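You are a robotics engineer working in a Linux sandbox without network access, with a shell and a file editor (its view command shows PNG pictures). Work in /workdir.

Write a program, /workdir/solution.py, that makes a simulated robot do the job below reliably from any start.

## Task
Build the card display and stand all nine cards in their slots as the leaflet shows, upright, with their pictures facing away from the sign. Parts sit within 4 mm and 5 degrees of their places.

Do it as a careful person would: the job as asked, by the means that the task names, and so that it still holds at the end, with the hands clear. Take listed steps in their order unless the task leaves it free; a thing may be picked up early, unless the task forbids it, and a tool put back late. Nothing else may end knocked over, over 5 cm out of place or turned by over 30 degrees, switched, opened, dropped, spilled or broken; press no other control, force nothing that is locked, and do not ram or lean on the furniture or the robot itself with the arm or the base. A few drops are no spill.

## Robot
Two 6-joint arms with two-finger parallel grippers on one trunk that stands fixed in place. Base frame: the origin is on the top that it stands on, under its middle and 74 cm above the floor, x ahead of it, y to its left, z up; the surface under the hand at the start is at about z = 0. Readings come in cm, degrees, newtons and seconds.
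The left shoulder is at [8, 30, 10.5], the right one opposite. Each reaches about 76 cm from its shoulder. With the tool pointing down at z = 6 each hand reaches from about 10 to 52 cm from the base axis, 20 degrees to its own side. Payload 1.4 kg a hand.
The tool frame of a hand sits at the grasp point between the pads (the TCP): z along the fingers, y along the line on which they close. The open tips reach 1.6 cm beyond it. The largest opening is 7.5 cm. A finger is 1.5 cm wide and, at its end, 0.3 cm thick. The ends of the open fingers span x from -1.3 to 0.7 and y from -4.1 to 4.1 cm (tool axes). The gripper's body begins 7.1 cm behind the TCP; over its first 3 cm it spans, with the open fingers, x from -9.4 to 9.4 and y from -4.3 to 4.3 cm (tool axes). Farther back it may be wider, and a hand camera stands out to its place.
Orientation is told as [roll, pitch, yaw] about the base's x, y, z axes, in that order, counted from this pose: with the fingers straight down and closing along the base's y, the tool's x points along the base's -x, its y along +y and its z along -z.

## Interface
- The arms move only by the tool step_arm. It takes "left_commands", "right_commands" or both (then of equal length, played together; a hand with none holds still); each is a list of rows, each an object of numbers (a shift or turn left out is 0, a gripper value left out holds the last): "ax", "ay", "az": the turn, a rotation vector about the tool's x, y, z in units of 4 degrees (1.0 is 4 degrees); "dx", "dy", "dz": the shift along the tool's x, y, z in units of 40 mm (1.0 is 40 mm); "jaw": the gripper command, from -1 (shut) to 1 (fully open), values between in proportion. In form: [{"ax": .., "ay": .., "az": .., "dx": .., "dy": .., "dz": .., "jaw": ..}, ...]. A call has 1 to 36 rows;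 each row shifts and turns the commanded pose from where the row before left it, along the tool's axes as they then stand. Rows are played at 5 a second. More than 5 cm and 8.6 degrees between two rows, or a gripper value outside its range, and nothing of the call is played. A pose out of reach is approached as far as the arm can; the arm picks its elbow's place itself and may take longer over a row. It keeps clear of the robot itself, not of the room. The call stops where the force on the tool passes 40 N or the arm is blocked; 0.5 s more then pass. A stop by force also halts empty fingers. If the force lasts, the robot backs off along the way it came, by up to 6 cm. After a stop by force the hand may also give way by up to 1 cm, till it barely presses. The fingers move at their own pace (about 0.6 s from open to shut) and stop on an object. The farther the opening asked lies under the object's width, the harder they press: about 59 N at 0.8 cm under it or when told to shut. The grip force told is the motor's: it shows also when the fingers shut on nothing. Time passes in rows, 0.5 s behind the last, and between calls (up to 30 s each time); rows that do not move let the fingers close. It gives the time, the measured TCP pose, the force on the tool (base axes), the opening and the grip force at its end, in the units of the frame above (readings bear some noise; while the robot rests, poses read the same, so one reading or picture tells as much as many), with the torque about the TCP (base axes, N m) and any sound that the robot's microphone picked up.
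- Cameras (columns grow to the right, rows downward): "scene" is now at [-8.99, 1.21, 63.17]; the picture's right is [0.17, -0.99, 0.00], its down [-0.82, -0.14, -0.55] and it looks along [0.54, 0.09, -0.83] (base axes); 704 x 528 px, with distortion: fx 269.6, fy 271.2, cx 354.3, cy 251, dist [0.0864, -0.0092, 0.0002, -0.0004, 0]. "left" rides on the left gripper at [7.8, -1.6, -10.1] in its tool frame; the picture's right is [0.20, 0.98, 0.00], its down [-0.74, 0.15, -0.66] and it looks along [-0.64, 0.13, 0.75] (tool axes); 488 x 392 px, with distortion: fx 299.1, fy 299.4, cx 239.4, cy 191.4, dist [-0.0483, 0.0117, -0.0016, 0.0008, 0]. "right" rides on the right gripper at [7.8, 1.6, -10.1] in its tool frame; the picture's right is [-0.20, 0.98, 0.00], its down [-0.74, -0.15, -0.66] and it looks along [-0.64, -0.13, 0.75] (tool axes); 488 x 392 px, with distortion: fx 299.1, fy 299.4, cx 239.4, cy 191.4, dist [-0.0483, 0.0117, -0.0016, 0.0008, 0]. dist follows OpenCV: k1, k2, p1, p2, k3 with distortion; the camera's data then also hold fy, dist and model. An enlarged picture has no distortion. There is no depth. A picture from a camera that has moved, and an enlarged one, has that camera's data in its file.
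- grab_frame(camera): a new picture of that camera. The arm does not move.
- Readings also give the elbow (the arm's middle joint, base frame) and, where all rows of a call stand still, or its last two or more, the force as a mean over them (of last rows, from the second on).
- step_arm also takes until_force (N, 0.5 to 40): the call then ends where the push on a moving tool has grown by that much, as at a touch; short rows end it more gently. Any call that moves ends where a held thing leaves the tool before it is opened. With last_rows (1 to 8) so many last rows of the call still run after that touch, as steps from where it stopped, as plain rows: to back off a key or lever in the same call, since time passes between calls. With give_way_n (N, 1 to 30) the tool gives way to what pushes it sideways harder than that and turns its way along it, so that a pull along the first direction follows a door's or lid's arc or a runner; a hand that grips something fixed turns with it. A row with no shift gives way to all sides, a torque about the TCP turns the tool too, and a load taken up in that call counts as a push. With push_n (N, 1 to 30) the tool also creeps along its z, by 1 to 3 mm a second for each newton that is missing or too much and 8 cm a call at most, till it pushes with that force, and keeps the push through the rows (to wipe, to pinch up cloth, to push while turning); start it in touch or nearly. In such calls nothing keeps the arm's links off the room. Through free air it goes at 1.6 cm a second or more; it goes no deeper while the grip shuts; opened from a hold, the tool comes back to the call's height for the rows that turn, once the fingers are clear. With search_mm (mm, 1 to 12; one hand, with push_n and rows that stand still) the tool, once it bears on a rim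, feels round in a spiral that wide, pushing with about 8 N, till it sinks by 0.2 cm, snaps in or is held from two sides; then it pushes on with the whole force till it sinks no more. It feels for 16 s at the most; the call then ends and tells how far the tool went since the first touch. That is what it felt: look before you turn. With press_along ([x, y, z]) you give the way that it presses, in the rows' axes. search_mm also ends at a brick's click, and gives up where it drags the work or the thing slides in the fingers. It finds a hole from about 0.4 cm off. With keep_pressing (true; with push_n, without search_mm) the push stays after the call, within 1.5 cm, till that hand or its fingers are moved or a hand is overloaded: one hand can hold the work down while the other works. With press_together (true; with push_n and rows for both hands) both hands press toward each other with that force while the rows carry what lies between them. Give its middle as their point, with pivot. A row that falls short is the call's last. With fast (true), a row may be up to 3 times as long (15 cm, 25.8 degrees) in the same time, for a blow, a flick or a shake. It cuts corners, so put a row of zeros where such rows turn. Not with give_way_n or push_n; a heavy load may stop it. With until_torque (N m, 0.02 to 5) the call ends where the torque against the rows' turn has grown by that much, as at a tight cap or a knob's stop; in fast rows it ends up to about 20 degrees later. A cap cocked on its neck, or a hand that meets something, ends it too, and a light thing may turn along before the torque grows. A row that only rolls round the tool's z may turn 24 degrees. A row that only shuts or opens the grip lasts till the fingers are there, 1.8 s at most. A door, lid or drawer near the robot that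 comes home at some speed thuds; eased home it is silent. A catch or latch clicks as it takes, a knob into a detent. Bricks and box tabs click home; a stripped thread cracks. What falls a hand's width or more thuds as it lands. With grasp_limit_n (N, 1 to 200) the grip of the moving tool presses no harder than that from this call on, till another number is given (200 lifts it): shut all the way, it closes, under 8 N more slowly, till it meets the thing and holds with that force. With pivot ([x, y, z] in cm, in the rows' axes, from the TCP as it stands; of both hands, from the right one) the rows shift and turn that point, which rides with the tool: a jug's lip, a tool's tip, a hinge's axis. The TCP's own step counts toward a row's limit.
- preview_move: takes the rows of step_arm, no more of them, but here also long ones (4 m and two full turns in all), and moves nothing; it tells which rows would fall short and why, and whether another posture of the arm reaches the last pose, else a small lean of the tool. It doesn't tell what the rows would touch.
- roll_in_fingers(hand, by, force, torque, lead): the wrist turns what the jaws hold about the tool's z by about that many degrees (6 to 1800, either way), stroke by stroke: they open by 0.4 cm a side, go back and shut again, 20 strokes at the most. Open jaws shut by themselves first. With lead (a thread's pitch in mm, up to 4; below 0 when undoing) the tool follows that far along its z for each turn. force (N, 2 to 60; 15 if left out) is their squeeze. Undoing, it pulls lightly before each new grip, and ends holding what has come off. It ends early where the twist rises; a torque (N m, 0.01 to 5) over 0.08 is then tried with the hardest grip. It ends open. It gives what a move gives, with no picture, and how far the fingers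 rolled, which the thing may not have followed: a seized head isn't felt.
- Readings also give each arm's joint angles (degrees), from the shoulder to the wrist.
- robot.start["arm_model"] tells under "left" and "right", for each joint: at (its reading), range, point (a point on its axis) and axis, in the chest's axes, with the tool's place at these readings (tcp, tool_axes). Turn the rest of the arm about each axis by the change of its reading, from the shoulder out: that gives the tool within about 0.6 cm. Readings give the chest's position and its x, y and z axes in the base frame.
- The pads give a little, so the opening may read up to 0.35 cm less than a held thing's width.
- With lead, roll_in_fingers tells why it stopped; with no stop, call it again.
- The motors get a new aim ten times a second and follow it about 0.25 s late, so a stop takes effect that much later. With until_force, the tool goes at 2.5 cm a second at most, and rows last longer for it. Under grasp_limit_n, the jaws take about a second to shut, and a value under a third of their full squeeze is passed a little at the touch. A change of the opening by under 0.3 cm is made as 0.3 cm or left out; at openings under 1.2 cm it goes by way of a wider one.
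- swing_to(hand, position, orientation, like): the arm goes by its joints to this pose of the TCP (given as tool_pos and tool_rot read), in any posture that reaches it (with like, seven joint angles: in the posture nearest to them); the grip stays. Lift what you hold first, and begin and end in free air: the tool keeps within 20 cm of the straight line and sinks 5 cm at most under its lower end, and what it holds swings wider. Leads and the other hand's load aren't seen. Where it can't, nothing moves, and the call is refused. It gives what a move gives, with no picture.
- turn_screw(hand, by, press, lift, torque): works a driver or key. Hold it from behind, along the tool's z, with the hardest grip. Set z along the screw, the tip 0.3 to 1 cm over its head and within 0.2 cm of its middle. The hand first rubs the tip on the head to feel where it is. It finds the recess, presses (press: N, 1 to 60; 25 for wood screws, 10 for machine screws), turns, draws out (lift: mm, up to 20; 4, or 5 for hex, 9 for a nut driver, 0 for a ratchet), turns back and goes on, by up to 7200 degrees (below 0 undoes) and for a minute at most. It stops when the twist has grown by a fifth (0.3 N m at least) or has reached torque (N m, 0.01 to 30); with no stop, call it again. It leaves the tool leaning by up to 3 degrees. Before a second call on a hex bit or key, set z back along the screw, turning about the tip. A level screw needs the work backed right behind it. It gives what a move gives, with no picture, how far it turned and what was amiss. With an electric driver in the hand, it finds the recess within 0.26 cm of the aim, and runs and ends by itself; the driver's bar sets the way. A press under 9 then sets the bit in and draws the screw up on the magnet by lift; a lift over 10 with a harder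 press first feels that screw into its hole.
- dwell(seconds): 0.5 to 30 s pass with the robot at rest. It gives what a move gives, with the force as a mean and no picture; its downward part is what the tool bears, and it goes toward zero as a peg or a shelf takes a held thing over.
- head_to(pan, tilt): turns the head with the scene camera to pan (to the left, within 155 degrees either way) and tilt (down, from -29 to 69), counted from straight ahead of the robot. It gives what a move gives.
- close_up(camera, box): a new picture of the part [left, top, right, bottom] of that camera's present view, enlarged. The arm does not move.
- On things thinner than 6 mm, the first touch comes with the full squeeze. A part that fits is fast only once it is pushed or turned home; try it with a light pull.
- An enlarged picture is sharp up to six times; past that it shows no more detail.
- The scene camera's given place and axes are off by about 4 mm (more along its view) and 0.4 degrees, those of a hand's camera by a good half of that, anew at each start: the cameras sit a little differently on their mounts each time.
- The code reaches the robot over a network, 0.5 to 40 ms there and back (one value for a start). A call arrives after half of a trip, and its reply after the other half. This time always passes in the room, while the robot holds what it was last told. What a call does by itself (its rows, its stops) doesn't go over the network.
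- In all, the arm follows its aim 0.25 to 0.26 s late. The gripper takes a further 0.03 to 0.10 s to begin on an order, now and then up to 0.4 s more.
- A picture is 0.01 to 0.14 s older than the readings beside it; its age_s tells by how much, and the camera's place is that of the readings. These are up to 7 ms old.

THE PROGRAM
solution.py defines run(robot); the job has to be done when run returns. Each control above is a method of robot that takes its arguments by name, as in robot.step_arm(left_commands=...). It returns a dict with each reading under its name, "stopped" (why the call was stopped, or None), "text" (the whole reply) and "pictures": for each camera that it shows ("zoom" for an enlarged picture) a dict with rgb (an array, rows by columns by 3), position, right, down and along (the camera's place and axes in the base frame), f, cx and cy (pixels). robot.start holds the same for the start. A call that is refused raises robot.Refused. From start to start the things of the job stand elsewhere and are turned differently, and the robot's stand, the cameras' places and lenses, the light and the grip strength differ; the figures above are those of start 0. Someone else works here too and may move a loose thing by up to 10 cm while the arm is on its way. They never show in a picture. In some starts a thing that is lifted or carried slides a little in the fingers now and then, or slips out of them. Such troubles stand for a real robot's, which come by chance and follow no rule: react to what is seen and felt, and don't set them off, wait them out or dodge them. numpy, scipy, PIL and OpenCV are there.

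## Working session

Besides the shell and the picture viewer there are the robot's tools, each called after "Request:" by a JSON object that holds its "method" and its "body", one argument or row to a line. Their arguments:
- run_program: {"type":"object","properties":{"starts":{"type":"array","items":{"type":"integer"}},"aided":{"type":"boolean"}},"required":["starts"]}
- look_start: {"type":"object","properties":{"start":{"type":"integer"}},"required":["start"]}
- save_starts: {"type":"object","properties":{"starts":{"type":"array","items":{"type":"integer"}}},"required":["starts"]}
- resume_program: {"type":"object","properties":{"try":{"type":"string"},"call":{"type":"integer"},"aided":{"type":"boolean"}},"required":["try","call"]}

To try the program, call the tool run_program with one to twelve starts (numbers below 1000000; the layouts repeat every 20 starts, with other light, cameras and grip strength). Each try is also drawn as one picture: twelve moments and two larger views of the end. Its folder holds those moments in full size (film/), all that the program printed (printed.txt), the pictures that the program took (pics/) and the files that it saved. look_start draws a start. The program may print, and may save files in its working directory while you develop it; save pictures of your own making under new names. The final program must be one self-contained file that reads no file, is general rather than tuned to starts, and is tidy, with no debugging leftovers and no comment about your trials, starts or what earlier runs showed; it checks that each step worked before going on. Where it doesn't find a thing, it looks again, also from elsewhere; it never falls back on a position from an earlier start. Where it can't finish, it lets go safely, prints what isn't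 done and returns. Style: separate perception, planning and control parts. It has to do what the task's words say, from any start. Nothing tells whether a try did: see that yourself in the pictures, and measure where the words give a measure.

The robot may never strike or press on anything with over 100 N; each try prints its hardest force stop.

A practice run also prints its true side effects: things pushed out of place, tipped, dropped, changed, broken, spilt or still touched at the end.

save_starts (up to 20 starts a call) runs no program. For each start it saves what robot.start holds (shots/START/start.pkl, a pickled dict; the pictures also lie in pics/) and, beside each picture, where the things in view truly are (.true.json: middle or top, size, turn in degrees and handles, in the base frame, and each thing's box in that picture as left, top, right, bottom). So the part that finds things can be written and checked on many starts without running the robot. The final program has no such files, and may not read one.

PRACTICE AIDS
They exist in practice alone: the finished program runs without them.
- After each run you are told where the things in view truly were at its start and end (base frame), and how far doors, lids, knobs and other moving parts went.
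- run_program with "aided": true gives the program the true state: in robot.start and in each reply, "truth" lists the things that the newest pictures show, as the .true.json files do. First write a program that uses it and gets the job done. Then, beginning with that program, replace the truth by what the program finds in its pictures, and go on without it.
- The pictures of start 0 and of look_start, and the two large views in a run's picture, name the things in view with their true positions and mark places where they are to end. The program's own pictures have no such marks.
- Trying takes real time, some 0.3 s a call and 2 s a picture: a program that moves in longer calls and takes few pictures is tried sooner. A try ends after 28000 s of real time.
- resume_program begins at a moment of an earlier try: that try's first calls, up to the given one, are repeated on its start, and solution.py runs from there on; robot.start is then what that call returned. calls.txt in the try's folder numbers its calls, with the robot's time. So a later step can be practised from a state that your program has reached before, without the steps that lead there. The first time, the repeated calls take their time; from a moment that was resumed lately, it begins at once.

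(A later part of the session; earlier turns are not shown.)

```bash
cd /workdir; cat src/50_planning.py
```

```text
# ======================================================================================
# Planning
# ======================================================================================

LEVERS = np.array([1.0, 1.0, 0.8, 0.5, 0.4, 0.3])     # about how many cm a degree of each joint sweeps
TRUNK = balls((0, 0, 0), (-4, 0, 60), 16, 5.5)
WIDE_GAP, NARROW_GAP, LEAST_GAP, LEAST_SLACK = 2.8, 1.3, 0.05, 1.5

# Gaps to the leaflet, and what they count as. It is known less exactly than the rest, so more room is
# kept where there is some; where there is none, the room that the arms' models allow in excess is given up.
LEAFLET_GAPS = (-20.0, -0.5, 0.1, 0.9, 2.0, 3.5, 200.0), (-19.0, 0.03, 0.25, 0.55, 1.3, 2.8, 199.0)


class Room:
    """All that one arm has to keep clear of."""

    def __init__(self, world, arm, ignore=(), other_arm=True):
        self.arm = arm
        things = [thing for thing in world.things() if thing not in ignore and arm.tool not in thing.lineage()]
        self.poses, self.halves = world.boxes(things)
        self.of_leaflet = np.repeat([t.name == "leaflet" for t in things], [len(t.shape.boxes) for t in things]) > 0
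        feet = [balls(each.chain.foot * (1, 1, 0.3), each.chain.foot, 2, 6.0) for each in world.arms.values()]
        self.rounds = np.vstack([TRUNK] + feet)
        for each in world.arms.values():
            if each is not arm and other_arm:
                self.add_arm(each, each.joints, each.opening)

    def add_arm(self, arm, joints, opening):
        centres, radii = arm.balls(joints, opening)
        count = sum(map(len, arm.links))
        keep = (np.arange(len(radii)) < count) | (np.arange(len(radii)) % 2 == 0)
        rows = np.concatenate([centres, np.broadcast_to(radii[:, None] + 1.2, centres.shape[:-1] + (1,))], -1)
        self.rounds = np.vstack([self.rounds, rows[..., keep, :].reshape(-1, 4)])

    def distances(self, centres, radii, rounds=True):
        """How far each ball is from the nearest thing, or from the table top."""
        points = centres.reshape(-1, 3).astype(np.float32)
        result, to_leaflet = points[:, 2].copy(), np.zeros(len(points), np.float32)
        to_box = inverse(self.poses).astype(np.float32)
        turns, shifts = to_box[:, :3, :3].transpose(2, 1, 0).reshape(3, -1), to_box[:, :3, 3].T.ravel()
        halves, middles = self.halves.T.ravel().astype(np.float32), self.rounds[:, :3].T.astype(np.float32)
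        for first in range(0, len(points), 2000):
            some, nearest = points[first:first + 2000], result[first:first + 2000]
            beyond = np.maximum(np.abs(some @ turns + shifts) - halves, 0).reshape(len(some), 3, -1)
            squares = np.einsum("nik,nik->nk", beyond, beyond)
            to_leaflet[first:first + 2000] = np.sqrt(squares[:, self.of_leaflet].min(1, initial=1e4))
            squares[:, self.of_leaflet] = 1e4
            np.minimum(nearest, np.sqrt(squares.min(1, initial=1e4)), out=nearest)
            if rounds:
                squares = (some * some).sum(1)[:, None] - 2 * some @ middles + (middles * middles).sum(0)
                to_rounds = np.sqrt(np.abs(squares)) - self.rounds[:, 3].astype(np.float32)
                np.minimum(nearest, to_rounds.min(1), out=nearest)
        gaps, leaflet_gaps = (each.reshape(centres.shape[:-1]) - radii for each in (result, to_leaflet))
        return np.minimum(gaps, np.interp(leaflet_gaps, *LEAFLET_GAPS))

    def gaps(self, joints, opening, load=None):
        """The arm's least distance from everything in each posture, with the part that it carries."""
        if not len(joints):
            return np.zeros(0)
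        centres, radii = self.arm.balls(joints, opening)
        upper = len(self.arm.links[0])
        hand = sum(map(len, self.arm.links[:3]))
        radii = radii + np.where(np.arange(len(radii)) < hand, 0.6, 0.0)
        if load is not None:
            centres = np.concatenate([centres, transform(self.arm.true_tool(joints), load)], -2)
            radii = np.r_[radii, np.full(len(load), 0.15)]
        folded = np.linalg.norm(centres[:, hand:, None] - centres[:, None, :upper], axis=-1).min(-1)
        return np.minimum.reduce([self.distances(centres[:, upper:], radii[upper:]).min(-1),
                                  self.distances(centres[:, :upper], radii[:upper], rounds=False).min(-1),
                                  (folded - radii[hand:] - radii[0]).min(-1)])


def close_to_home(arm, postures):
    """Walls are not modelled, so the hand goes no farther out than the work itself makes it."""
    tools = arm.true_tool(postures)
    return np.linalg.norm(tools[..., :2, 3] - arm.chain.foot[:2], axis=-1) < 56


def joint_line(a, b, step):
    return line(a, b, 2 + int(np.linalg.norm((b - a) * LEVERS) / step))


class Router:
    """Finds a way through the room from one posture to another."""

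    def __init__(self, room, opening, gap, random):
        self.room, self.opening, self.gap, self.random, self.load = room, opening, gap, random, room.arm.load()

    def reach(self, a, b):
        """The last free posture on the line from a to b. The gap asked for narrows towards the way's ends."""
        postures = joint_line(a, b, 1.2)
        from_ends = np.linalg.norm((postures[:, None] - self.ends) * LEVERS, axis=-1)
        wanted = np.minimum(np.interp(from_ends, (10, 16), (0.75, self.gap)),
                            self.end_gaps - 0.1 + 0.12 * from_ends).min(1)
        for first in range(1, len(postures), 12):
            some = slice(first, first + 12)
            fine = ((self.room.gaps(postures[some], self.opening, self.load) > wanted[some])
                    & (self.room.arm.slack(postures[some]) > self.least_slack))
            if not fine.all():
                return postures[max(first + fine.argmin() - 2, 0)]
        return b

    def free(self, a, b):
        return self.reach(a, b) is b

    def route(self, start, goal, tries):
        self.set_ends(start, goal)
        if self.free(start, goal):
            return [start, goal]
        out, back = self.escape(start), self.escape(goal)
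        way = self.connect(out[-1], back[-1], tries)
        return way and out[:-1] + way + back[-2::-1]

    def set_ends(self, start, goal):
        self.ends = np.array([start, goal])
        self.end_gaps = self.room.gaps(self.ends, self.opening, self.load)
        self.least_slack = min(self.room.arm.slack(self.ends).min() - 1, 0.0)

    def escape(self, posture):
        """Moves out of a tight place to where there is the most room: short ones, or long ones in the pads' plane."""
        way, arm, random = [posture], self.room.arm, self.random
        shares = np.arange(1, 13)[:, None, None] / 12
        for _ in range(6):
            gap = self.room.gaps(way[-1][None], self.opening, self.load)[0]
            if gap > self.gap:
                break
            steps = unit(random.standard_normal((80, 6))) / LEVERS * random.uniform(1, 4, (80, 1))
            slides = pose(shares * random.normal(0, 7, (200, 3)) * (1, 0, 1),
                          shares * random.normal(0, 0.2, (200, 1)) * Y)
            moves = np.concatenate([way[-1] + shares * steps, arm.solve(arm.true_tool(way[-1]) @ slides)], 1)
            moves = moves[:, (arm.slack(moves).min(0) > min(arm.slack(way[-1]) - 0.5, 1.0))
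                          & (np.abs(moves[-1] - way[-1]).max(1) < 50)]
            for index in (11, 5, 2, 8, 0, 1, 3, 4, 6, 7, 9, 10):
                least = gap + 0.03 if index == 11 else min(gap - 0.05, 0.75)
                moves = moves[:, self.room.gaps(moves[index], self.opening, self.load) > least]
            if moves.size:
                lengths = np.linalg.norm((moves[-1] - way[-1]) * LEVERS, axis=1)
                gaps = self.room.gaps(moves[-1], self.opening, self.load)
                best = np.argmax(np.minimum(gaps, self.gap + 1.2) - 0.02 * lengths)
                way += list(moves[3::4, best] if lengths[best] > 4 else moves[-1:, best])
        return way

    def connect(self, start, goal, tries):
        self.set_ends(start, goal)
        if self.free(start, goal):
            return [start, goal]
        trees, arm = [[(start, None)], [(goal, None)]], self.room.arm
        for attempt in range(tries):
            grown, other = trees[attempt % 2], trees[1 - attempt % 2]
            middle = grown[self.random.integers(len(grown))][0] if attempt % 4 < 2 else (start + goal) / 2
            scatter = self.random.uniform(5, 20 + attempt / 15) * self.random.standard_normal(6) / np.sqrt(LEVERS)
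            aim = np.clip(middle + scatter - np.abs(scatter[1]) * np.eye(6)[1], TRUE_LOW + 5, TRUE_HIGH - 5)
            if arm.slack(aim) > 0 and close_to_home(arm, aim):
                reached = self.grow(grown, aim)
                if reached is not None and self.grow(other, reached) is reached:
                    halves = [self.branch(tree) for tree in trees]
                    return self.shortened(halves[0][::-1] + halves[1][1:])
        return None

    def grow(self, tree, aim):
        nearest = np.linalg.norm((np.array([posture for posture, _ in tree]) - aim) * LEVERS, axis=1).argmin()
        reached = self.reach(tree[nearest][0], aim)
        if reached is not aim and np.linalg.norm((reached - tree[nearest][0]) * LEVERS) < 2:
            return None
        tree.append((reached, nearest))
        return reached

    @staticmethod
    def branch(tree):
        postures, index = [], len(tree) - 1
        while index is not None:
            posture, index = tree[index]
            postures.append(posture)
        return postures

    def shortened(self, way):
        for _ in range(3):
            index = 1
            while index < len(way) - 1:
                before, corner, after = way[index - 1:index + 2]
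                if self.free(before, after):
                    del way[index]
                    continue
                pulled = corner + self.random.uniform(0.2, 0.6, 6) * ((before + after) / 2 - corner)
                if self.free(before, pulled) and self.free(pulled, after):
                    way[index] = pulled
                index += 1
        return way


FINGER_ROOM = 2.0          # how much wider than a part the fingers open
PAD_POINTS = np.array([(x, 0, z) for x in (-0.5, 0.4) for z in (1.3, 0.7, 0.0, -0.7)])
MOUTH_GAP = 0.45           # how far over its mouth a part is aimed before it goes in
TILTS = np.array([0, -7, 7, -14, 14]) * DEG       # a part that lies loose rolls into line with the pads


def finger_opening(width):
    return min(width + FINGER_ROOM, OPEN)


def box_distances(points, poses, halves):
    """How far each point is from the nearest of these boxes."""
    local = np.einsum("kij,...j->...ki", inverse(poses)[:, :3, :3], points) + inverse(poses)[:, :3, 3]
    return np.linalg.norm(np.maximum(np.abs(local) - halves, 0), axis=-1).min(-1)


class Grips:
    """Ways for one arm to hold a part: tool poses in the part's frame, widths, and how good each is."""

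    def __init__(self, poses, widths, merits):
        self.poses, self.widths, self.merits = poses, widths, merits

    @classmethod
    def of(cls, arm, shape, poses, widths, least_overlap):
        """Those whose pads lie well on the part while the gripper's body keeps off it."""
        body = arm.links[-1]
        gaps = (box_distances(transform(poses, body[:, :3]), shape.boxes, shape.halves) - body[:, 3]).min(1)
        overlap = (box_distances(transform(poses, PAD_POINTS), shape.boxes, shape.halves) < 0.02).mean(1)
        twist = shape.weight * np.linalg.norm(np.cross(poses[:, :3, 3] - shape.middle, poses[:, :3, 1]), axis=1) / 100
        return cls(poses, widths, -0.6 * (1 - overlap) - (twist / 0.14) ** 2)[(gaps > 0.7) & (overlap > least_overlap)]

    def __len__(self):
        return len(self.poses)

    def __add__(self, other):
        return Grips(np.r_[self.poses, other.poses], np.r_[self.widths, other.widths], np.r_[self.merits, other.merits])

    def __getitem__(self, index):
        return Grips(self.poses[index], self.widths[index], self.merits[index])


class Station:
    """Each grip's worth where a part is taken or left, with the tool's pose and its way off with open fingers."""

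    def __init__(self, room, shape, where, depth, grips):
        arm, count = room.arm, len(grips)
        tilts = TILTS if depth == 0 else TILTS[:1]
        rolled = pose(shape.middle, np.outer(tilts, shape.long_axis)) @ pose(-shape.middle)
        turns = (rolled[:, None] @ shape.turns).reshape(-1, 4, 4)
        tools = (where @ turns[:, None] @ grips.poses).reshape(-1, 4, 4)
        widths, rise = np.tile(grips.widths, len(turns)), (depth + MOUTH_GAP) * Z
        slack = np.minimum(*(arm.slack(arm.solve(each)) for each in (tools, shifted(tools, rise))))
        ranks = np.argsort(np.argsort(-np.minimum(slack, 30).reshape(-1, count), 0), 0).ravel()
        gaps, exits = np.full(len(tools), -9.0), np.zeros((len(tools), 3))
        for width in np.unique(widths):
            chosen = np.flatnonzero((slack > LEAST_SLACK) & (ranks < 12) & (widths == width))
            gaps[chosen], exits[chosen] = self.clearances(room, tools[chosen], width, rise)
        merits = np.where(gaps > LEAST_GAP, -0.4 / np.maximum(gaps, 0.1) - 3.0 / np.clip(slack, 1, 15), -np.inf)
        merits -= np.repeat((tilts / TILTS.max()) ** 2, len(shape.turns) * count)
        best = merits.reshape(-1, count).argmax(0) * count + np.arange(count)
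        self.merits, self.tools, self.exits = merits[best], tools[best], exits[best]

    @staticmethod
    def clearances(room, tools, width, rise):
        arm, opening = room.arm, finger_opening(width)
        gaps, exits = room.gaps(arm.solve(tools), opening), np.zeros((len(tools), 3))
        for share in (0.0, 0.5, 1.0):
            free = gaps > LEAST_GAP
            gaps[free] = np.minimum(gaps[free], room.gaps(arm.solve(shifted(tools[free], share * rise)), width))
        back, best = -tools[:, :3, 2], np.full(len(tools), -9.0)
        for way in (back, unit(back + Z), unit(back * (1, 1, 0.1)), unit(back * (1, 1, 0) + 3 * Z)):
            postures = [arm.solve(shifted(tools, length * way)) for length in (2, 4)]
            open_to_try = np.flatnonzero((gaps > LEAST_GAP) & (best < 0.8) & (arm.slack(postures[1]) > LEAST_SLACK))
            rating = np.minimum(*(room.gaps(each[open_to_try], opening) for each in postures))
            better = rating > best[open_to_try] + 0.1
            exits[open_to_try[better]], best[open_to_try[better]] = way[open_to_try[better]], rating[better]
        return np.minimum(gaps, best + 0.1), exits


def straight_way(room, tool, direction, least, most, opening, load=None):
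    """Postures along a straight line: this far at least, and on while there is room."""
    lengths = np.linspace(0, most, 2 + int(most / 0.5))
    postures = room.arm.solve(shifted(tool, np.outer(lengths, direction)))
    slack = room.arm.slack(postures)
    gaps = room.gaps(postures, opening, load)
    fine = (slack > 0.5) & ((lengths <= least + 0.01) | (gaps > np.minimum(np.maximum.accumulate(gaps), 1.0) - 0.05))
< truncated lines 279-296 >
...r each pair of tool poses."""
        result = np.zeros((len(poses), len(other_poses)))
        points = transform(other_poses, other.balls[:, :3]).astype(np.float32)
        for row, to_tool in zip(result, inverse(poses).astype(np.float32)):
            cells = np.rint((points @ to_tool[:3, :3].T + (to_tool[:3, 3] - self.LOW)) / self.CELL).astype(int)
            cells = np.clip(cells, 0, np.array(self.field.shape) - 1)
            row[:] = (self.field[cells[..., 0], cells[..., 1], cells[..., 2]] - other.balls[:, 3]).min(1)
        return result


MEETING_LOW, MEETING_HIGH = np.array([18.0, -22, 16]), np.array([48.0, 22, 46])
HANDOVER_COST, FAILURE_COST, MOST_GRIPS = 1.3, 1.6, 130


class Leg:
    """One arm's share in moving a part: its grip, and the part's pose when it takes over from the other arm."""

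    def __init__(self, arm, grip, width):
        self.arm, self.grip, self.width, self.meeting = arm, grip, width, None

    @classmethod
    def of(cls, arm):
        """The leg on which an arm now is."""
        return cls(arm, inverse(arm.held().local), arm.held().width)

    def grips(self):
        return Grips(self.grip[None], np.array([self.width]), np.zeros(1))


class TransferPlanner:
    """Chooses the grips, and the handovers between them, that get a part from where it is to where it belongs."""

    def __init__(self, world, random):
        self.world, self.random = world, random
        self.arms = list(world.arms.values())
        self.spaces, self.grips = {}, {}
        self.failures = []      # where something went wrong: the part, the leg, and how far the leg is to blame

    def space(self, arm, width):
        if (arm, width) not in self.spaces:
            self.spaces[arm, width] = GripperSpace(arm, finger_opening(width))
        return self.spaces[arm, width]

    def all_grips(self, arm, shape, rescue=False):
        if (arm, shape, rescue) not in self.grips:
            chosen, overlap = shape.rescues == rescue, 0.2 if rescue else 0.3
            self.grips[arm, shape, rescue] = Grips.of(arm, shape, shape.grips[chosen], shape.widths[chosen], overlap)
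        return self.grips[arm, shape, rescue]

    def rated(self, arm, part, where, depth, grips):
        room = Room(self.world, arm, [part], other_arm=False)
        merits = Station(room, part.shape, where, depth, grips).merits if len(grips) else 0.0
        for failed, leg, blame in self.failures:
            if failed is part and leg.arm is arm:
                shifts, turns = size_of(inverse(leg.grip) @ grips.poses)
                merits = merits - blame * FAILURE_COST * np.exp(-(shifts / 2.5) ** 2 - (turns / (20 * DEG)) ** 2)
        return Grips(grips.poses, grips.widths, grips.merits + merits)

    def best_leg(self, part, wheres, depth, choice=lambda grips: grips):
        """The best grip of either arm on a part that stays in its place, and has room at each of these poses."""
        options = []
        for arm in self.arms:
            grips = choice(self.all_grips(arm, part.shape))
            for where in wheres:
                grips = self.rated(arm, part, where, depth, grips[np.isfinite(grips.merits)])
            options += [(merit, Leg(arm, *grip)) for merit, *grip in zip(grips.merits, grips.poses, grips.widths)]
        merit, leg = max(options, key=lambda option: option[0], default=(-np.inf, None))
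        return leg if np.isfinite(merit) else None

    def some(self, grips):
        """The better grips, with chance in the choice so that they differ."""
        order = np.argsort(-grips.merits - self.random.uniform(0, 1, len(grips)))[:MOST_GRIPS]
        return grips[order[np.isfinite(grips.merits[order])]]

    def plan(self, part, where, depth):
        """The legs of the best way found, with its merit."""
        shape, options, starts, ends = part.shape, [], {}, {}
        for arm in self.arms:
            grips = self.all_grips(arm, shape)
            ends[arm] = self.rated(arm, part, where, depth, grips)
            if part.parent not in self.world.tools():
                starts[arm] = self.rated(arm, part, part.pose(), part.depth, grips)
                direct = Grips(grips.poses, grips.widths, starts[arm].merits + ends[arm].merits - grips.merits)
                if part.pose()[2, 2] < 0.7 and shape.rescues.any():
                    rescues = self.all_grips(arm, shape, rescue=True)
                    starts[arm] += self.rated(arm, part, part.pose(), part.depth, rescues)
            elif part.parent is arm.tool:
                starts[arm] = Leg.of(arm).grips()
                direct = self.rated(arm, part, where, depth, starts[arm])
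            else:
                continue
            best = direct.merits.argmax()
            options.append((direct.merits[best], [Leg(arm, direct.poses[best], direct.widths[best])]))
        merit, legs = max(options, key=lambda option: option[0])
        stages = {arm: [self.some(grips)] for arm, grips in starts.items() if np.isfinite(grips.merits).any()}
        for count in (1, 2, 3):
            for first, before in stages.items():
                arms = [self.arms[(self.arms.index(first) + k) % 2] for k in range(count + 1)]
                if count > 1:
                    before.append(self.some(self.between(arms[-2], shape, before[-1], arms[-3])))
                bound = before[0].merits.max() + ends[arms[-1]].merits.max(initial=-np.inf) - count * HANDOVER_COST
                if bound > merit:
                    found = self.chain(part, arms, before + [self.some(ends[arms[-1]])], merit)
                    merit, legs = found or (merit, legs)
        return merit, legs if np.isfinite(merit) else None

    def between(self, arm, shape, before, giver):
        """Grips that may serve on the way, rated by the room that they leave to the giver's."""
        grips = self.all_grips(arm, shape)
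        grips = grips[self.random.permutation(len(grips))[:3 * MOST_GRIPS]]
        fits = self.pairings(giver, before[:20], arm, grips)
        return Grips(grips.poses, grips.widths, np.where(np.isfinite(fits).any(0), grips.merits, -np.inf))

    def pairings(self, giver, given, taker, taken):
        """The merit of each handover from one of these grips to one of those."""
        gaps = np.zeros((len(given), len(taken)))
        for width, other_width in itertools.product(np.unique(given.widths), np.unique(taken.widths)):
            rows, columns = np.flatnonzero(given.widths == width), np.flatnonzero(taken.widths == other_width)
            gaps[np.ix_(rows, columns)] = self.space(giver, width).gaps(
                given.poses[rows], self.space(taker, other_width), taken.poses[columns])
        return np.where(gaps > 0.8, -0.5 / np.clip(gaps, 0.8, 3.0) - HANDOVER_COST, -np.inf)

    def chain(self, part, arms, stages, floor):
        """The best run of grips, one from each stage, for whose handovers the arms can meet."""
        if not all(map(len, stages)):
            return None
        tables = [self.pairings(arms[k], stages[k], arms[k + 1], stages[k + 1]) for k in range(len(arms) - 1)]
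        for _ in range(12):
            totals, choices = stages[0].merits, []
            for table, stage in zip(tables, stages[1:]):
                choices.append((totals[:, None] + table).argmax(0))
                totals = (totals[:, None] + table).max(0) + stage.merits
            if totals.max() <= floor:
                return None
            picks = [totals.argmax()]
            for choice in choices[::-1]:
                picks.insert(0, choice[picks[0]])
            legs = [Leg(arm, stage.poses[k], stage.widths[k]) for arm, stage, k in zip(arms, stages, picks)]
            for k, (giver, taker) in enumerate(zip(legs, legs[1:])):
                taker.meeting = self.meeting(part, giver, taker)
                if taker.meeting is None:
                    alike = [np.abs(stage.poses[:, :3, :3] - leg.grip[:3, :3]).max((1, 2)) < 0.3
                             for stage, leg in ((stages[k], giver), (stages[k + 1], taker))]
                    tables[k][np.ix_(*alike)] = -np.inf
                    break
            else:
                return totals.max(), legs
        return None

    def meeting(self, part, giver, taker, tries=25000):
        """A pose of the part in the air at which both arms reach their grips with room to spare."""
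        poses = pose(self.random.uniform(MEETING_LOW, MEETING_HIGH, (tries, 3)),
                     Rotation.random(tries, self.random).as_rotvec()) @ pose(-part.shape.middle)
        merits = np.zeros(tries)
        for back, leg in itertools.product((0, 5), (giver, taker)):
            slack = leg.arm.slack(leg.arm.solve(poses @ leg.grip @ pose(-back * Z)))
            poses, merits = poses[slack > 5], (merits - 1 / np.clip(slack, 1, 20))[slack > 5]
        merits -= 0.003 * poses[:, 2, 3]
        for where in poses[np.argsort(-merits)[:60]]:
            if all(self.has_room(part, where, *legs) for legs in ((giver, taker), (taker, giver))):
                return where
        return None

    def has_room(self, part, where, leg, other_leg):
        arm, other = leg.arm, other_leg.arm
        room, opening = Room(self.world, arm, [part], other_arm=False), finger_opening(leg.width)
        postures = arm.solve(where @ leg.grip @ pose(np.outer((0, -5), Z)))
        if room.gaps(postures, opening, transform(inverse(leg.grip), part.shape.skin)).min() < 2.5:
            return False
        (centres, radii), (others, other_radii) = (arm.balls(postures, opening),
                                                   other.balls(other.solve(where @ other_leg.grip), opening))
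        links = sum(map(len, arm.links[:3]))
        gaps = np.linalg.norm(centres[:, :links, None] - others, axis=-1) - radii[:links, None] - other_radii
        return gaps.min() > 2.5 and box_distances(transform(inverse(where), centres[0, :links]), part.shape.boxes,
                                                  part.shape.halves).min() > 6.5


def aim_for(place, base):
    """Where a part has to go: its place, moved along with the parts that it sits on."""
    nominal = base.pose() @ place.local
    wanted = transform(nominal, place.ends)
    actual = np.array([point if support is None else
                       transform(support.part.pose() @ inverse(base.pose() @ support.local), point[None])[0]
                       for point, support in zip(wanted, place.supports)])
    turn = np.cross(unit(wanted[1] - wanted[0]), unit(actual[1] - actual[0]))
    return pose(actual.mean(0), turn) @ pose(-wanted.mean(0)) @ nominal


def push_stroke(card, seat):
    """Between which two poses beside its seat a hand works that pushes a leaning card upright."""
    top = transform(inverse(seat) @ card.pose(), CARD_HEIGHT * Z[None])[0, 1]
    return seat @ pose(0.7 * top * Y), seat @ pose(-0.2 * np.sign(top) * Y)


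def pushing(grips):
    """Those of a card's grips that serve to push it, best at the middle of its top; also leaning off the sign."""
    grips, top = grips[grips.poses[:, 2, 3] > 7], pose(CARD_HEIGHT * Z)
    merits = grips.merits + 0.4 * (grips.poses[:, 2, 3] - CARD_HEIGHT) - 0.25 * np.abs(grips.poses[:, 0, 3])
    upright, leaning, steep = (Grips(top @ pose(turn=lean * DEG * X) @ inverse(top) @ grips.poses,
                                     grips.widths, merits - lean / 11) for lean in (0, 6, 12))
    return upright + leaning + steep


def next_aim(misses, capture):
    """Where a part most likely goes in, given where it did not and how far off it may be."""
    grid = np.stack(np.meshgrid(*[np.linspace(-3, 3, 31)] * 2, indexing="ij"), -1)
    chance = (1 + np.sum(grid ** 2, -1) / 1.5) ** -3.0
    for miss in misses:
        chance *= 1 - 0.8 * np.exp(-np.sum((grid - miss / capture) ** 4, -1))
    return grid.reshape(-1, 2)[ndimage.gaussian_filter(chance, 3.0).argmax()] * capture


def resting_posture(room, random, tries=20000):
    """A free posture in which the held part is just over the bare table, and lies as flat as it can."""
    arm, part = room.arm, room.arm.held()
    tools = pose(random.uniform(MEETING_LOW, MEETING_HIGH, (tries, 3)) * (1, 2, 0),
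                 Rotation.random(tries, random).as_rotvec())
    tools = tools[tools[:, 2, 2] < -0.3]
    tools = shifted(tools, np.outer(0.7 - transform(tools, arm.load())[..., 2].min(1), Z))
    postures = arm.solve(tools[np.argsort((tools @ part.local @ pose(part.shape.middle))[:, 2, 3])])
    postures = postures[arm.slack(postures) > 8]
    return next(iter(postures[room.gaps(postures, finger_opening(part.width), arm.load()) > 0.5]), None)


def viewpoints(room, target, distances, random, count, ceiling=0.0):
    """Free postures from which the arm's camera has the target in the open part of its picture."""
    arm, tries = room.arm, 30000
    rise, around = np.arcsin(random.uniform(0.2, 1, tries)), random.uniform(0, 2 * np.pi, tries)
    back = np.c_[np.cos(rise) * np.cos(around), np.cos(rise) * np.sin(around), np.sin(rise)]
    right = unit(np.cross(back, random.standard_normal((tries, 3))))
    cameras = from_axes(right, np.cross(right, back), -back, target + back * random.uniform(*distances, (tries, 1)))
    cameras = cameras @ pose(turn=np.c_[random.uniform(-24, -10, tries), random.uniform(-12, 12, tries),
                                        np.zeros(tries)] * DEG)
    postures = arm.solve(cameras @ inverse(arm.camera.local))
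    postures = postures[arm.slack(postures) > 6]
    postures = postures[close_to_home(arm, postures)]
    centres, radii = arm.balls(postures, arm.opening)
    upper = len(arm.links[0])
    lowest = (centres[:, upper:, 2] - radii[upper:]).min(1)
    postures = postures[(lowest > ceiling) & ((postures[:, 1] < 15) | (ceiling == 0))][:4 * count]
    return postures[room.gaps(postures, arm.opening) > 2.0][:count]


def gain_of_view(world, arm, posture, things, matter, points=None):
    """How much surer a picture of these points from this posture would make us of what matters (rows of unknowns)."""
    now, moved = arm.read, np.abs(posture - arm.joints).max() > 0.1
    arm.read = arm.reading(posture)
    samples = Samples(world, Sight(arm, points), things, 9.0)
    rates = samples.rates(world) if len(samples.rows) > 8 else np.zeros((0, len(world.covariance)))
    arm.read = now
    if not len(rates):
        return 0.0
    rates = np.linalg.qr(rates * np.sqrt(samples.trust() / 2)[:, None], mode="r")
    covariance = world.covariance.copy()
    if moved:
        covariance[arm.tool.unknowns], covariance[:, arm.tool.unknowns] = 0, 0
        covariance[arm.tool.unknowns, arm.tool.unknowns] = np.diag(JOINT_PLAY ** 2)
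    cross = matter @ covariance @ rates.T
    before = np.eye(len(matter)) + matter @ covariance @ matter.T
    after = before - cross @ np.linalg.solve(np.eye(len(rates)) + rates @ covariance @ rates.T, cross.T)
    return 0.5 * (np.linalg.slogdet(before)[1] - np.linalg.slogdet(after)[1])
```

```bash
cd /workdir; cat src/75_hands.py
```

```text
IN_HAND = np.array([0.7 * DEG, 2.0 * DEG, 0.7 * DEG, 0.25, 0.04, 0.25])   # doubts about a held part, in the tool's axes
SLIDING = np.array([0, 3.5 * DEG, 0, 0.4, 0, 0.4])                        # how it may slide between the pads
GRIP_LEEWAY = np.array([1.5 * DEG, 2 * DEG, 1.5 * DEG, 0.25, 0.15, 0.25])
WALL_LEEWAY = np.array([2 * DEG, 2 * DEG, 1.5 * DEG, 0.4, 0.08, 0.2])
PUSH_DOWN = np.r_[0, 0, 0, -Z]
SOFT_GRIP, FULL_GRIP = 2, 200
PUSH_OPENING, PAST_UPRIGHT = 1.0, 0.12      # a card that is pushed this far past its slot's middle stays up
PUSH_POINTS = np.outer((-0.4, 1.5), Z)      # from where to where along the tool a finger meets the card
GIVE = 25.0         # a pressing arm bends by a cm for so many newtons without its readings showing it


def around(point, size):
    return point + size * np.array(list(itertools.product((-1, 1), repeat=3)))


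def grips_something(arm, width):
    """Whether the shut fingers are as far apart as a thing of this width leaves them."""
    return max(width - 0.45, 0.07) < arm.opening < width + 0.25


class Hands:
    """Taking, handing over and putting in; each is checked, and raises Trouble if it did not work."""

    def __init__(self, bench):
        self.bench, self.world, self.driver = bench, bench.world, bench.driver

    def station(self, part, leg, where, depth):
        return Station(Room(self.world, leg.arm, [part], other_arm=False), part.shape, where, depth, leg.grips())

    def line_to(self, arm, tool, step=0.5):
        """Postures on the straight line from where the tool is to this pose."""
        goal = arm.solve(tool)
        start = arm.true_tool(arm.joints)
        shares = np.linspace(0, 1, 2 + int(np.linalg.norm(tool[:3, 3] - start[:3, 3]) / step))[1:, None]
        moves = pose(start[:3, 3] + shares * (tool - start)[:3, 3], shares * turn_of(tool @ inverse(start)))
        postures = arm.solve(moves @ shifted(start, -start[:3, 3]))
        if not arm.slack(postures).min() > 0:
            raise Trouble(f"the {arm.hand} arm cannot reach")
        return np.vstack([postures, goal])

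    def approach(self, arm, thing, grip, way_out, opening, leeway, pause=0.0):
        """Bring the open fingers round a thing: look from a little way off, then go in straight."""
        bench, planned = self.bench, thing.pose() @ grip
        way = straight_way(Room(self.world, arm, other_arm=False), planned, way_out, 4, 9, opening)
        bench.make_way(arm, way, opening)
        bench.go(arm, way[-1], opening)
        watched = bench.base if thing.parent is bench.base else thing
        bench.matches.pop(watched, None)
        bench.look(arm)
        if bench.matches.get(watched, 1) < SEEN and thing.parent is not bench.other(arm).tool:
            raise Astray(watched)
        observers = [each for each in [bench.other(arm)] if not each.held()]
        bench.measure(lambda: self.world.errors(thing, arm.tool, planned, 0.6 * leeway), self.world.family(thing),
                      [around(planned[:3, 3], 5)], observers, 2)
        tool = thing.pose() @ grip
        say('  approach',arm.hand,thing.name,'way',len(way),'moved',(inverse(planned)@tool)[:3,3],'match',bench.matches.get(thing))  # dbg
        if np.linalg.norm((tool - planned)[:3, 3]) > 2.0:
            raise Trouble(f"the {thing.name} has moved")
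        self.driver.glide(arm, self.line_to(arm, shifted(tool, (len(way) - 1) * 0.45 * way_out), 1.0))
        self.driver.glide(arm, self.line_to(arm, shifted(tool, pause * way_out), 0.6))
        if np.linalg.norm(arm.tool.pose()[:3, 3] - tool[:3, 3] - pause * way_out) > 1.0:
            self.withdraw(arm, way_out)
            raise Trouble(f"something is in the way at the {thing.name}")
        self.driver.settle(arm, shifted(tool, pause * way_out), shifted(tool, pause * way_out), leeway, 6)
        return tool

    def withdraw(self, arm, way_out, least=4.0, most=8.0):
        room = Room(self.world, arm)
        way = straight_way(room, arm.true_tool(arm.joints), way_out, least, most, arm.opening, arm.load())
        self.driver.glide(arm, way)

    def close(self, arm, width):
        self.driver.set_fingers(arm, 0.0, grasp_limit_n=FULL_GRIP)
        say('  closed',arm.opening,'of',width)  # dbg
        return grips_something(arm, width)

    def relax(self, arm):
        """Stop pressing, so that nothing springs when the fingers open."""
        self.driver.play(arm, [arm.joints + self.driver.lead(arm, arm.joints)] * 2)

    def grasp(self, part, leg, tool, way_out):
        """Close the fingers on a part. The pads bring it into their plane; within that it stays as it was."""
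        arm = leg.arm
        tool = self.approach(arm, part, inverse(part.pose()) @ tool, way_out, finger_opening(leg.width), GRIP_LEEWAY)
        off = inverse(arm.tool.pose()) @ tool
        if not self.close(arm, leg.width):
            self.driver.set_fingers(arm, finger_opening(leg.width))
            self.withdraw(arm, way_out)
            raise Astray(part)
        in_plane = pose(off[:3, 3] * (1, 0, 1), turn_of(off) * Y)
        self.world.attach(part, arm.tool, in_plane @ inverse(leg.grip), np.zeros(6))
        self.world.loosen(part, IN_HAND, inverse(part.local))
        part.width = leg.width

    def sees_held(self, arm, least_looseness):
        """Look how the held part sits in the fingers. Tells whether it was seen there."""
        part, bench = arm.held(), self.bench
        if not grips_something(arm, part.width):
            raise Astray(part)
        for looseness in (least_looseness, 2.5 * least_looseness):
            self.world.loosen(part, looseness * SLIDING, inverse(part.local))
            bench.matches.pop(part, None)
            before = part.local  # dbg
            bench.look(arm)
            say('  in hand',part.name,bench.matches.get(part),(part.local@inverse(before))[:3,3],turn_of(part.local@inverse(before))/DEG)  # dbg
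            if bench.matches.get(part, 1) > SEEN:
                return True
        return False

    def inspect(self, arm):
        """Make sure how the held part sits in the fingers, if need be with the other hand's camera."""
        part = arm.held()
        if not self.sees_held(arm, 1.0):
            self.world.loosen(part, SLIPPED, inverse(part.local))
            self.bench.look_at(part, (20, 40))
            say('  other hand',self.bench.matches.get(part))  # dbg
            if self.bench.matches.get(part, 0) < SEEN:
                raise Astray(part)

    def take(self, part, leg):
        arm, depth = leg.arm, part.depth
        station = self.station(part, leg, part.pose(), depth)
        part.homes.append((part.parent, part.local, depth))
        self.grasp(part, leg, station.tools[0], station.exits[0])
        self.withdraw(arm, Z, depth + MOUTH_GAP, 8.0)
        self.inspect(arm)

    def check_grip(self, arm):
        """If the held part has slipped out of the fingers, search for it."""
        part = arm.held()
        if part and not self.close(arm, part.width):
            self.world.detach(part)
            part.known = False
            self.withdraw(arm, Z, 0.0, 6.0)
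            self.bench.find_fallen(part)

    def put_down(self, arm):
        """Lay the held part on a free spot of the table."""
        part, posture = arm.held(), resting_posture(Room(self.world, arm), self.bench.random)
        if posture is None:
            raise Trouble(f"there is no room to put down the {part.name}")
        self.bench.go(arm, posture)
        self.lower(arm, 0.5, 1.0)
        self.world.detach(part)
        self.driver.set_fingers(arm, finger_opening(part.width))
        self.withdraw(arm, -arm.tool.pose()[:3, 2])

    def hand_over(self, giver, leg):
        part, taker, bench = giver.held(), leg.arm, self.bench
        width = part.width
        bench.go(giver, giver.solve(leg.meeting @ inverse(part.local)))
        self.inspect(giver)
        tool = part.pose() @ leg.grip
        self.grasp(part, leg, tool, -tool[:3, 2])
        self.driver.set_fingers(giver, finger_opening(width))
        self.withdraw(giver, -giver.tool.pose()[:3, 2], 5.0, 9.0)
        self.inspect(taker)
        bench.park(giver)

    def put_in(self, arm, place):
        """Line the held part up over its place, lower it in, press it home and let go."""
        part, bench = arm.held(), self.bench
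        goal = aim_for(place, bench.base)
        station = self.station(part, Leg.of(arm), goal, place.depth)
        if not np.isfinite(station.merits[0]):
            raise Trouble(f"the {place.name} cannot be reached with this grip")
        self.world.relabel(part, inverse(station.tools[0] @ part.local) @ goal)
        part.homes.append((bench.base, inverse(bench.base.pose()) @ goal, place.depth))
        over = place.depth + MOUTH_GAP
        way = straight_way(Room(self.world, arm, other_arm=False), self.tool_over(arm, place, over), Z, 0, 3,
                           part.width, arm.load())
        bench.make_way(arm, way)
        bench.go(arm, way[-1])
        bench.matches.pop(bench.base, None)
        self.inspect(arm)
        if bench.matches.get(bench.base, 1) < SEEN:
            bench.confirm(bench.base)
        try:
            self.feel_in(arm, place)
        except Trouble:
            self.withdraw(arm, Z, place.depth + 1, place.depth + 4)
            raise
        self.let_go(arm, place, station.exits[0])

    def let_go(self, arm, place, way_out):
        """Leave the held part in its place. The grip is eased and opens by stages, so that the part gets no flick."""
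        part, base = arm.held(), self.bench.base
        if part is self.bench.sign:
            self.centre(arm, place)
        self.driver.set_fingers(arm, 0.0, grasp_limit_n=SOFT_GRIP)
        say('  let go',*off_of(self,part,place))  # dbg
        place.part, part.depth = part, place.depth
        self.world.attach(part, base, inverse(base.pose()) @ aim_for(place, base), SEATED)
        for opening in (part.width + 0.2, part.width + 0.5, finger_opening(part.width)):
            self.driver.set_fingers(arm, opening)
        self.withdraw(arm, way_out)

    def centre(self, arm, place):
        """Bring the held sign right over the sockets; posts that are left leaning may stay so."""
        base = self.bench.base
        for support in place.supports:
            self.world.attach(support.part, base, support.local, SEATED)
        tool = self.tool_over(arm, place, self.heights(arm.held(), place).mean())
        self.driver.settle(arm, tool, aim_for(place, base), 0.6 * place.tolerances, 6)

    def reseat(self, part, leg, place, where):
        """Grip a part that sits badly in its place, as if it stood at this pose; press it home and let go."""
        arm = leg.arm
        station = self.station(part, leg, where, place.depth)
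        self.grasp(part, leg, station.tools[0], station.exits[0])
        self.world.relabel(part, inverse(station.tools[0] @ inverse(leg.grip)) @ where)
        place.part = None
        if self.press_home(arm, place):
            return self.let_go(arm, place, station.exits[0])
        self.withdraw(arm, Z, place.depth + 1, place.depth + 4)

    def straighten(self, card, leg, place):
        """Push the top of a leaning card with one finger, slowly, until the card stands upright on its own edge."""
        arm, driver, seat = leg.arm, self.driver, aim_for(place, self.bench.base)
        start, end = push_stroke(card, seat)
        way_in, way_out = (self.station(card, leg, where, place.depth).exits[0] for where in (start, end))
        grip = inverse(card.pose()) @ start @ leg.grip
        self.approach(arm, card, grip, way_in, finger_opening(leg.width), GRIP_LEEWAY)
        driver.set_fingers(arm, PUSH_OPENING, grasp_limit_n=SOFT_GRIP)
        seat, way = aim_for(place, self.bench.base), -np.sign((inverse(seat) @ start)[1, 3]) * Y
        goal = PAST_UPRIGHT + (arm.opening - CARD_THICKNESS) / 2
        aim = goal - 0.3 - (transform(leg.grip, PUSH_POINTS) @ way).max()
        driver.glide(arm, self.line_to(arm, seat @ pose(aim * way) @ leg.grip, 0.15))
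        for _ in range(8):
            left = goal - (transform(inverse(seat) @ arm.tool.pose(), PUSH_POINTS) @ way).max()
            say('   push',way[1],'left %.2f aim %.2f z %.2f'%(left,aim-goal,(inverse(seat)@arm.tool.pose()@inverse(leg.grip))[2,3]),arm.opening)  # dbg
            if left < 0:
                break
            aim += np.clip(left + 0.04, 0.08, 0.15)
            driver.glide(arm, arm.solve(seat @ pose(aim * way) @ leg.grip)[None])
        self.world.attach(card, self.bench.base, inverse(self.bench.base.pose()) @ seat, SEATED)
        driver.set_fingers(arm, PUSH_OPENING + 0.6)
        driver.glide(arm, self.line_to(arm, seat @ pose(0.15 * way) @ leg.grip, 0.15))
        driver.set_fingers(arm, finger_opening(leg.width))
        self.withdraw(arm, way_out)

    def tool_over(self, arm, place, height, aside=np.zeros(3)):
        return aim_for(place, self.bench.base) @ flat_poses(aside, height) @ inverse(arm.held().local)

    def aside(self, arm, place, read):
        """The held part's x, y and yaw from its place when the tool's pose reads so."""
        return flat_row(inverse(aim_for(place, self.bench.base)) @ arm.true_tool(arm.posture(read)) @ arm.held().local)

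    def heights(self, part, place):
        """How far each end of a part is above its seat."""
        return transform(inverse(aim_for(place, self.bench.base)) @ part.pose(), place.ends)[:, 2]

    def measure_against(self, arm, place, tolerances, fresh=False):
        """Look until it is known to within these tolerances how the held part stands to its place."""
        part, bench = arm.held(), self.bench
        mouth = aim_for(place, bench.base) @ pose(place.depth * Z)
        supports = [support.part if support else bench.base for support in place.supports]

        def errors():
            return np.vstack([self.world.errors(part, bench.base, mouth, tolerances)[:3]]
                             + [self.world.errors(part, support, mouth @ pose(end), tolerances)[3:] / np.sqrt(2)
                                for end, support in zip(place.ends, supports)])

        ends = transform(mouth, place.ends)
        details = [np.vstack([around(end, 2.5) for end in ends] + [around(mouth[:3, 3] + 5 * Z, 2.5)])]
        details += [around(end, 3.0) for end in ends if np.linalg.norm(place.ends[0]) > 5]
        bench.measure(errors, [part] + self.world.family(bench.base), details, [bench.other(arm)], fresh=fresh)

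    def feel_in(self, arm, place):
        """Set the part down on its mouth, here and there, until it goes in."""
        over, misses, drift = place.depth + MOUTH_GAP, [], np.zeros(3)
        for attempt in range(12):
            self.driver.glide(arm, self.line_to(arm, self.tool_over(arm, place, over), 0.4))
            if attempt % 3 == 0:
                if attempt:
                    self.sees_held(arm, 0.5)
                    self.world.loosen(self.bench.base, 0.1 * NUDGED)
                self.measure_against(arm, place, 0.3 * place.tolerances, fresh=attempt > 0)
            aim = next_aim([self.aside(arm, place, read)[:2] for read in misses], place.tolerances[3:5])
            mouth = aim_for(place, self.bench.base) @ pose(place.depth * Z)
            tool = self.tool_over(arm, place, over, np.r_[aim, 0] - drift)
            self.driver.settle(arm, tool, mouth, 0.45 * place.tolerances)
            start = self.aside(arm, place, arm.read)
            say('  lined up',place.name,attempt,'aim',aim,*off_of(self,arm.held(),place))  # dbg
            if not self.sink(arm, place, 4.0):
                drift += (self.aside(arm, place, arm.read) - start - drift) / min(attempt + 1.3, 2.5)
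                misses.append(arm.read)
            elif self.press_home(arm, place):
                return
            self.relax(arm)
        raise Trouble(f"the {place.name} does not go in")

    def lower(self, arm, way, force):
        """Straight down by this much, and then press with this force."""
        tools = shifted(arm.true_tool(arm.joints), np.outer(np.linspace(0, way, 2 + int(way / 0.2))[1:], -Z))
        postures = arm.solve(tools)
        self.driver.glide(arm, np.vstack([postures, postures[-1:]]), force * PUSH_DOWN)

    def sink(self, arm, place, force):
        """Lower the part bit by bit while it follows, pressing with this force at most. Tells whether it went in."""
        part, way, push = arm.held(), MOUTH_GAP + 0.15, 0.0
        for _ in range(14):
            before = self.heights(part, place).mean()
            self.lower(arm, way, push)
            height = self.heights(part, place).mean()
            say('   sink',push,*off_of(self,part,place),self.heights(part,place))  # dbg
            if before - height > 0.15 + push / GIVE:
                way, push = np.clip(height + 0.2, 0.3, 0.6), 0.0
            elif not push:
                way, push = 0.1, force
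            else:
                break
        return self.heights(part, place).max() < place.depth - place.grab

    def press_home(self, arm, place):
        """Press the part down, ever harder until a picture shows that it is home or that it has missed its place."""
        part = arm.held()
        for force in (0.0, 10.0, 18.0):
            if force:
                self.sink(arm, place, force)
            self.relax(arm)
            self.world.loosen(self.bench.base, 0.05 * NUDGED)
            self.sees_held(arm, 0.3)
            self.measure_against(arm, place, np.array([1, 1, 1, 1, 1, 0.12]))
            heights = self.heights(part, place)
            say('   seen',*off_of(self,part,place),heights)  # dbg
            if heights.min() < 0.18 and heights.mean() < 0.27:
                return True
            if heights.max() > place.depth - 0.3:
                break
        return False

    def rake(self, arm, part, way, lies):
        """Swing a shelf closer with the fingertips behind it, and see where it has gone."""
        start = part.local  # dbg
        tool = self.approach(arm, part, inverse(part.pose()) @ way[0], Z, 0.0, GRIP_LEEWAY)
        way = tool @ inverse(way[0]) @ way
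        self.driver.glide(arm, arm.solve(np.concatenate([way, way[-3:-2]])), PUSH_DOWN)
        self.withdraw(arm, Z, 3.0)
        part.local = lies[-1]
        self.bench.confirm(part, lies[:-3:5], spread(0, 3.0, 0.8, 0))
        say('  raked',flat_row(start)/[1,1,DEG],flat_row(part.local)/[1,1,DEG],flat_row(lies[-1])/[1,1,DEG])  # dbg

    def push_leaflet(self, arm, way, pushed):
        """Push the leaflet with the fingertips to this pose, and see where it has gone."""
        bench, driver = self.bench, self.driver
        way_in = straight_way(Room(self.world, arm, other_arm=False), way[0], Z, 4, 9, 0.0)
        bench.make_way(arm, way_in, 0.0)
        bench.go(arm, way_in[-1], 0.0)
        driver.glide(arm, way_in[::-1])
        bench.leaflet.homes.append((None, bench.leaflet.local, 0.0))
        bench.leaflet.local = pushed
        driver.drag(arm, way, np.eye(4))
        driver.glide(arm, arm.solve(way[-3:3:-1]))
        self.withdraw(arm, Z)
        bench.measure_leaflet()

    def slide_base(self, arm, grip, way):
        """Pinch a wall of the base and drag it along the way, pressing as hard as its friction asks."""
        base, driver = self.bench.base, self.driver
        tool = self.approach(arm, base, grip, Z, WALL_OPENING, WALL_LEEWAY, WALL_DEPTH + 0.4)
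        self.lower(arm, WALL_DEPTH + 0.4, 0.0)
        say('  wall',(inverse(tool)@arm.tool.pose())[:3,3])  # dbg
        if (arm.tool.pose() - tool)[2, 3] < 0.4 and self.close(arm, WALL_WIDTH):
            grip = inverse(base.pose()) @ arm.tool.pose()
            self.bench.make_way(arm, arm.solve(way @ grip), WALL_OPENING)
            driver.drag(arm, np.concatenate([way, way[-1:]]) @ grip, inverse(grip))
            self.relax(arm)
            self.relax(arm)
            base.local = flat_poses(flat_row(arm.tool.pose() @ inverse(grip)))
            self.world.doubt(base, spread(0.03, 3.0, 0.7, 0.03))
            for tray in self.bench.fixtures[1:3]:
                if footprint_gaps(way, base.shape, [tray]).min() < 2.0:
                    self.world.loosen(tray, spread(0, 1.5, 0.5, 0))
        driver.set_fingers(arm, WALL_OPENING)
        self.withdraw(arm, Z)
```

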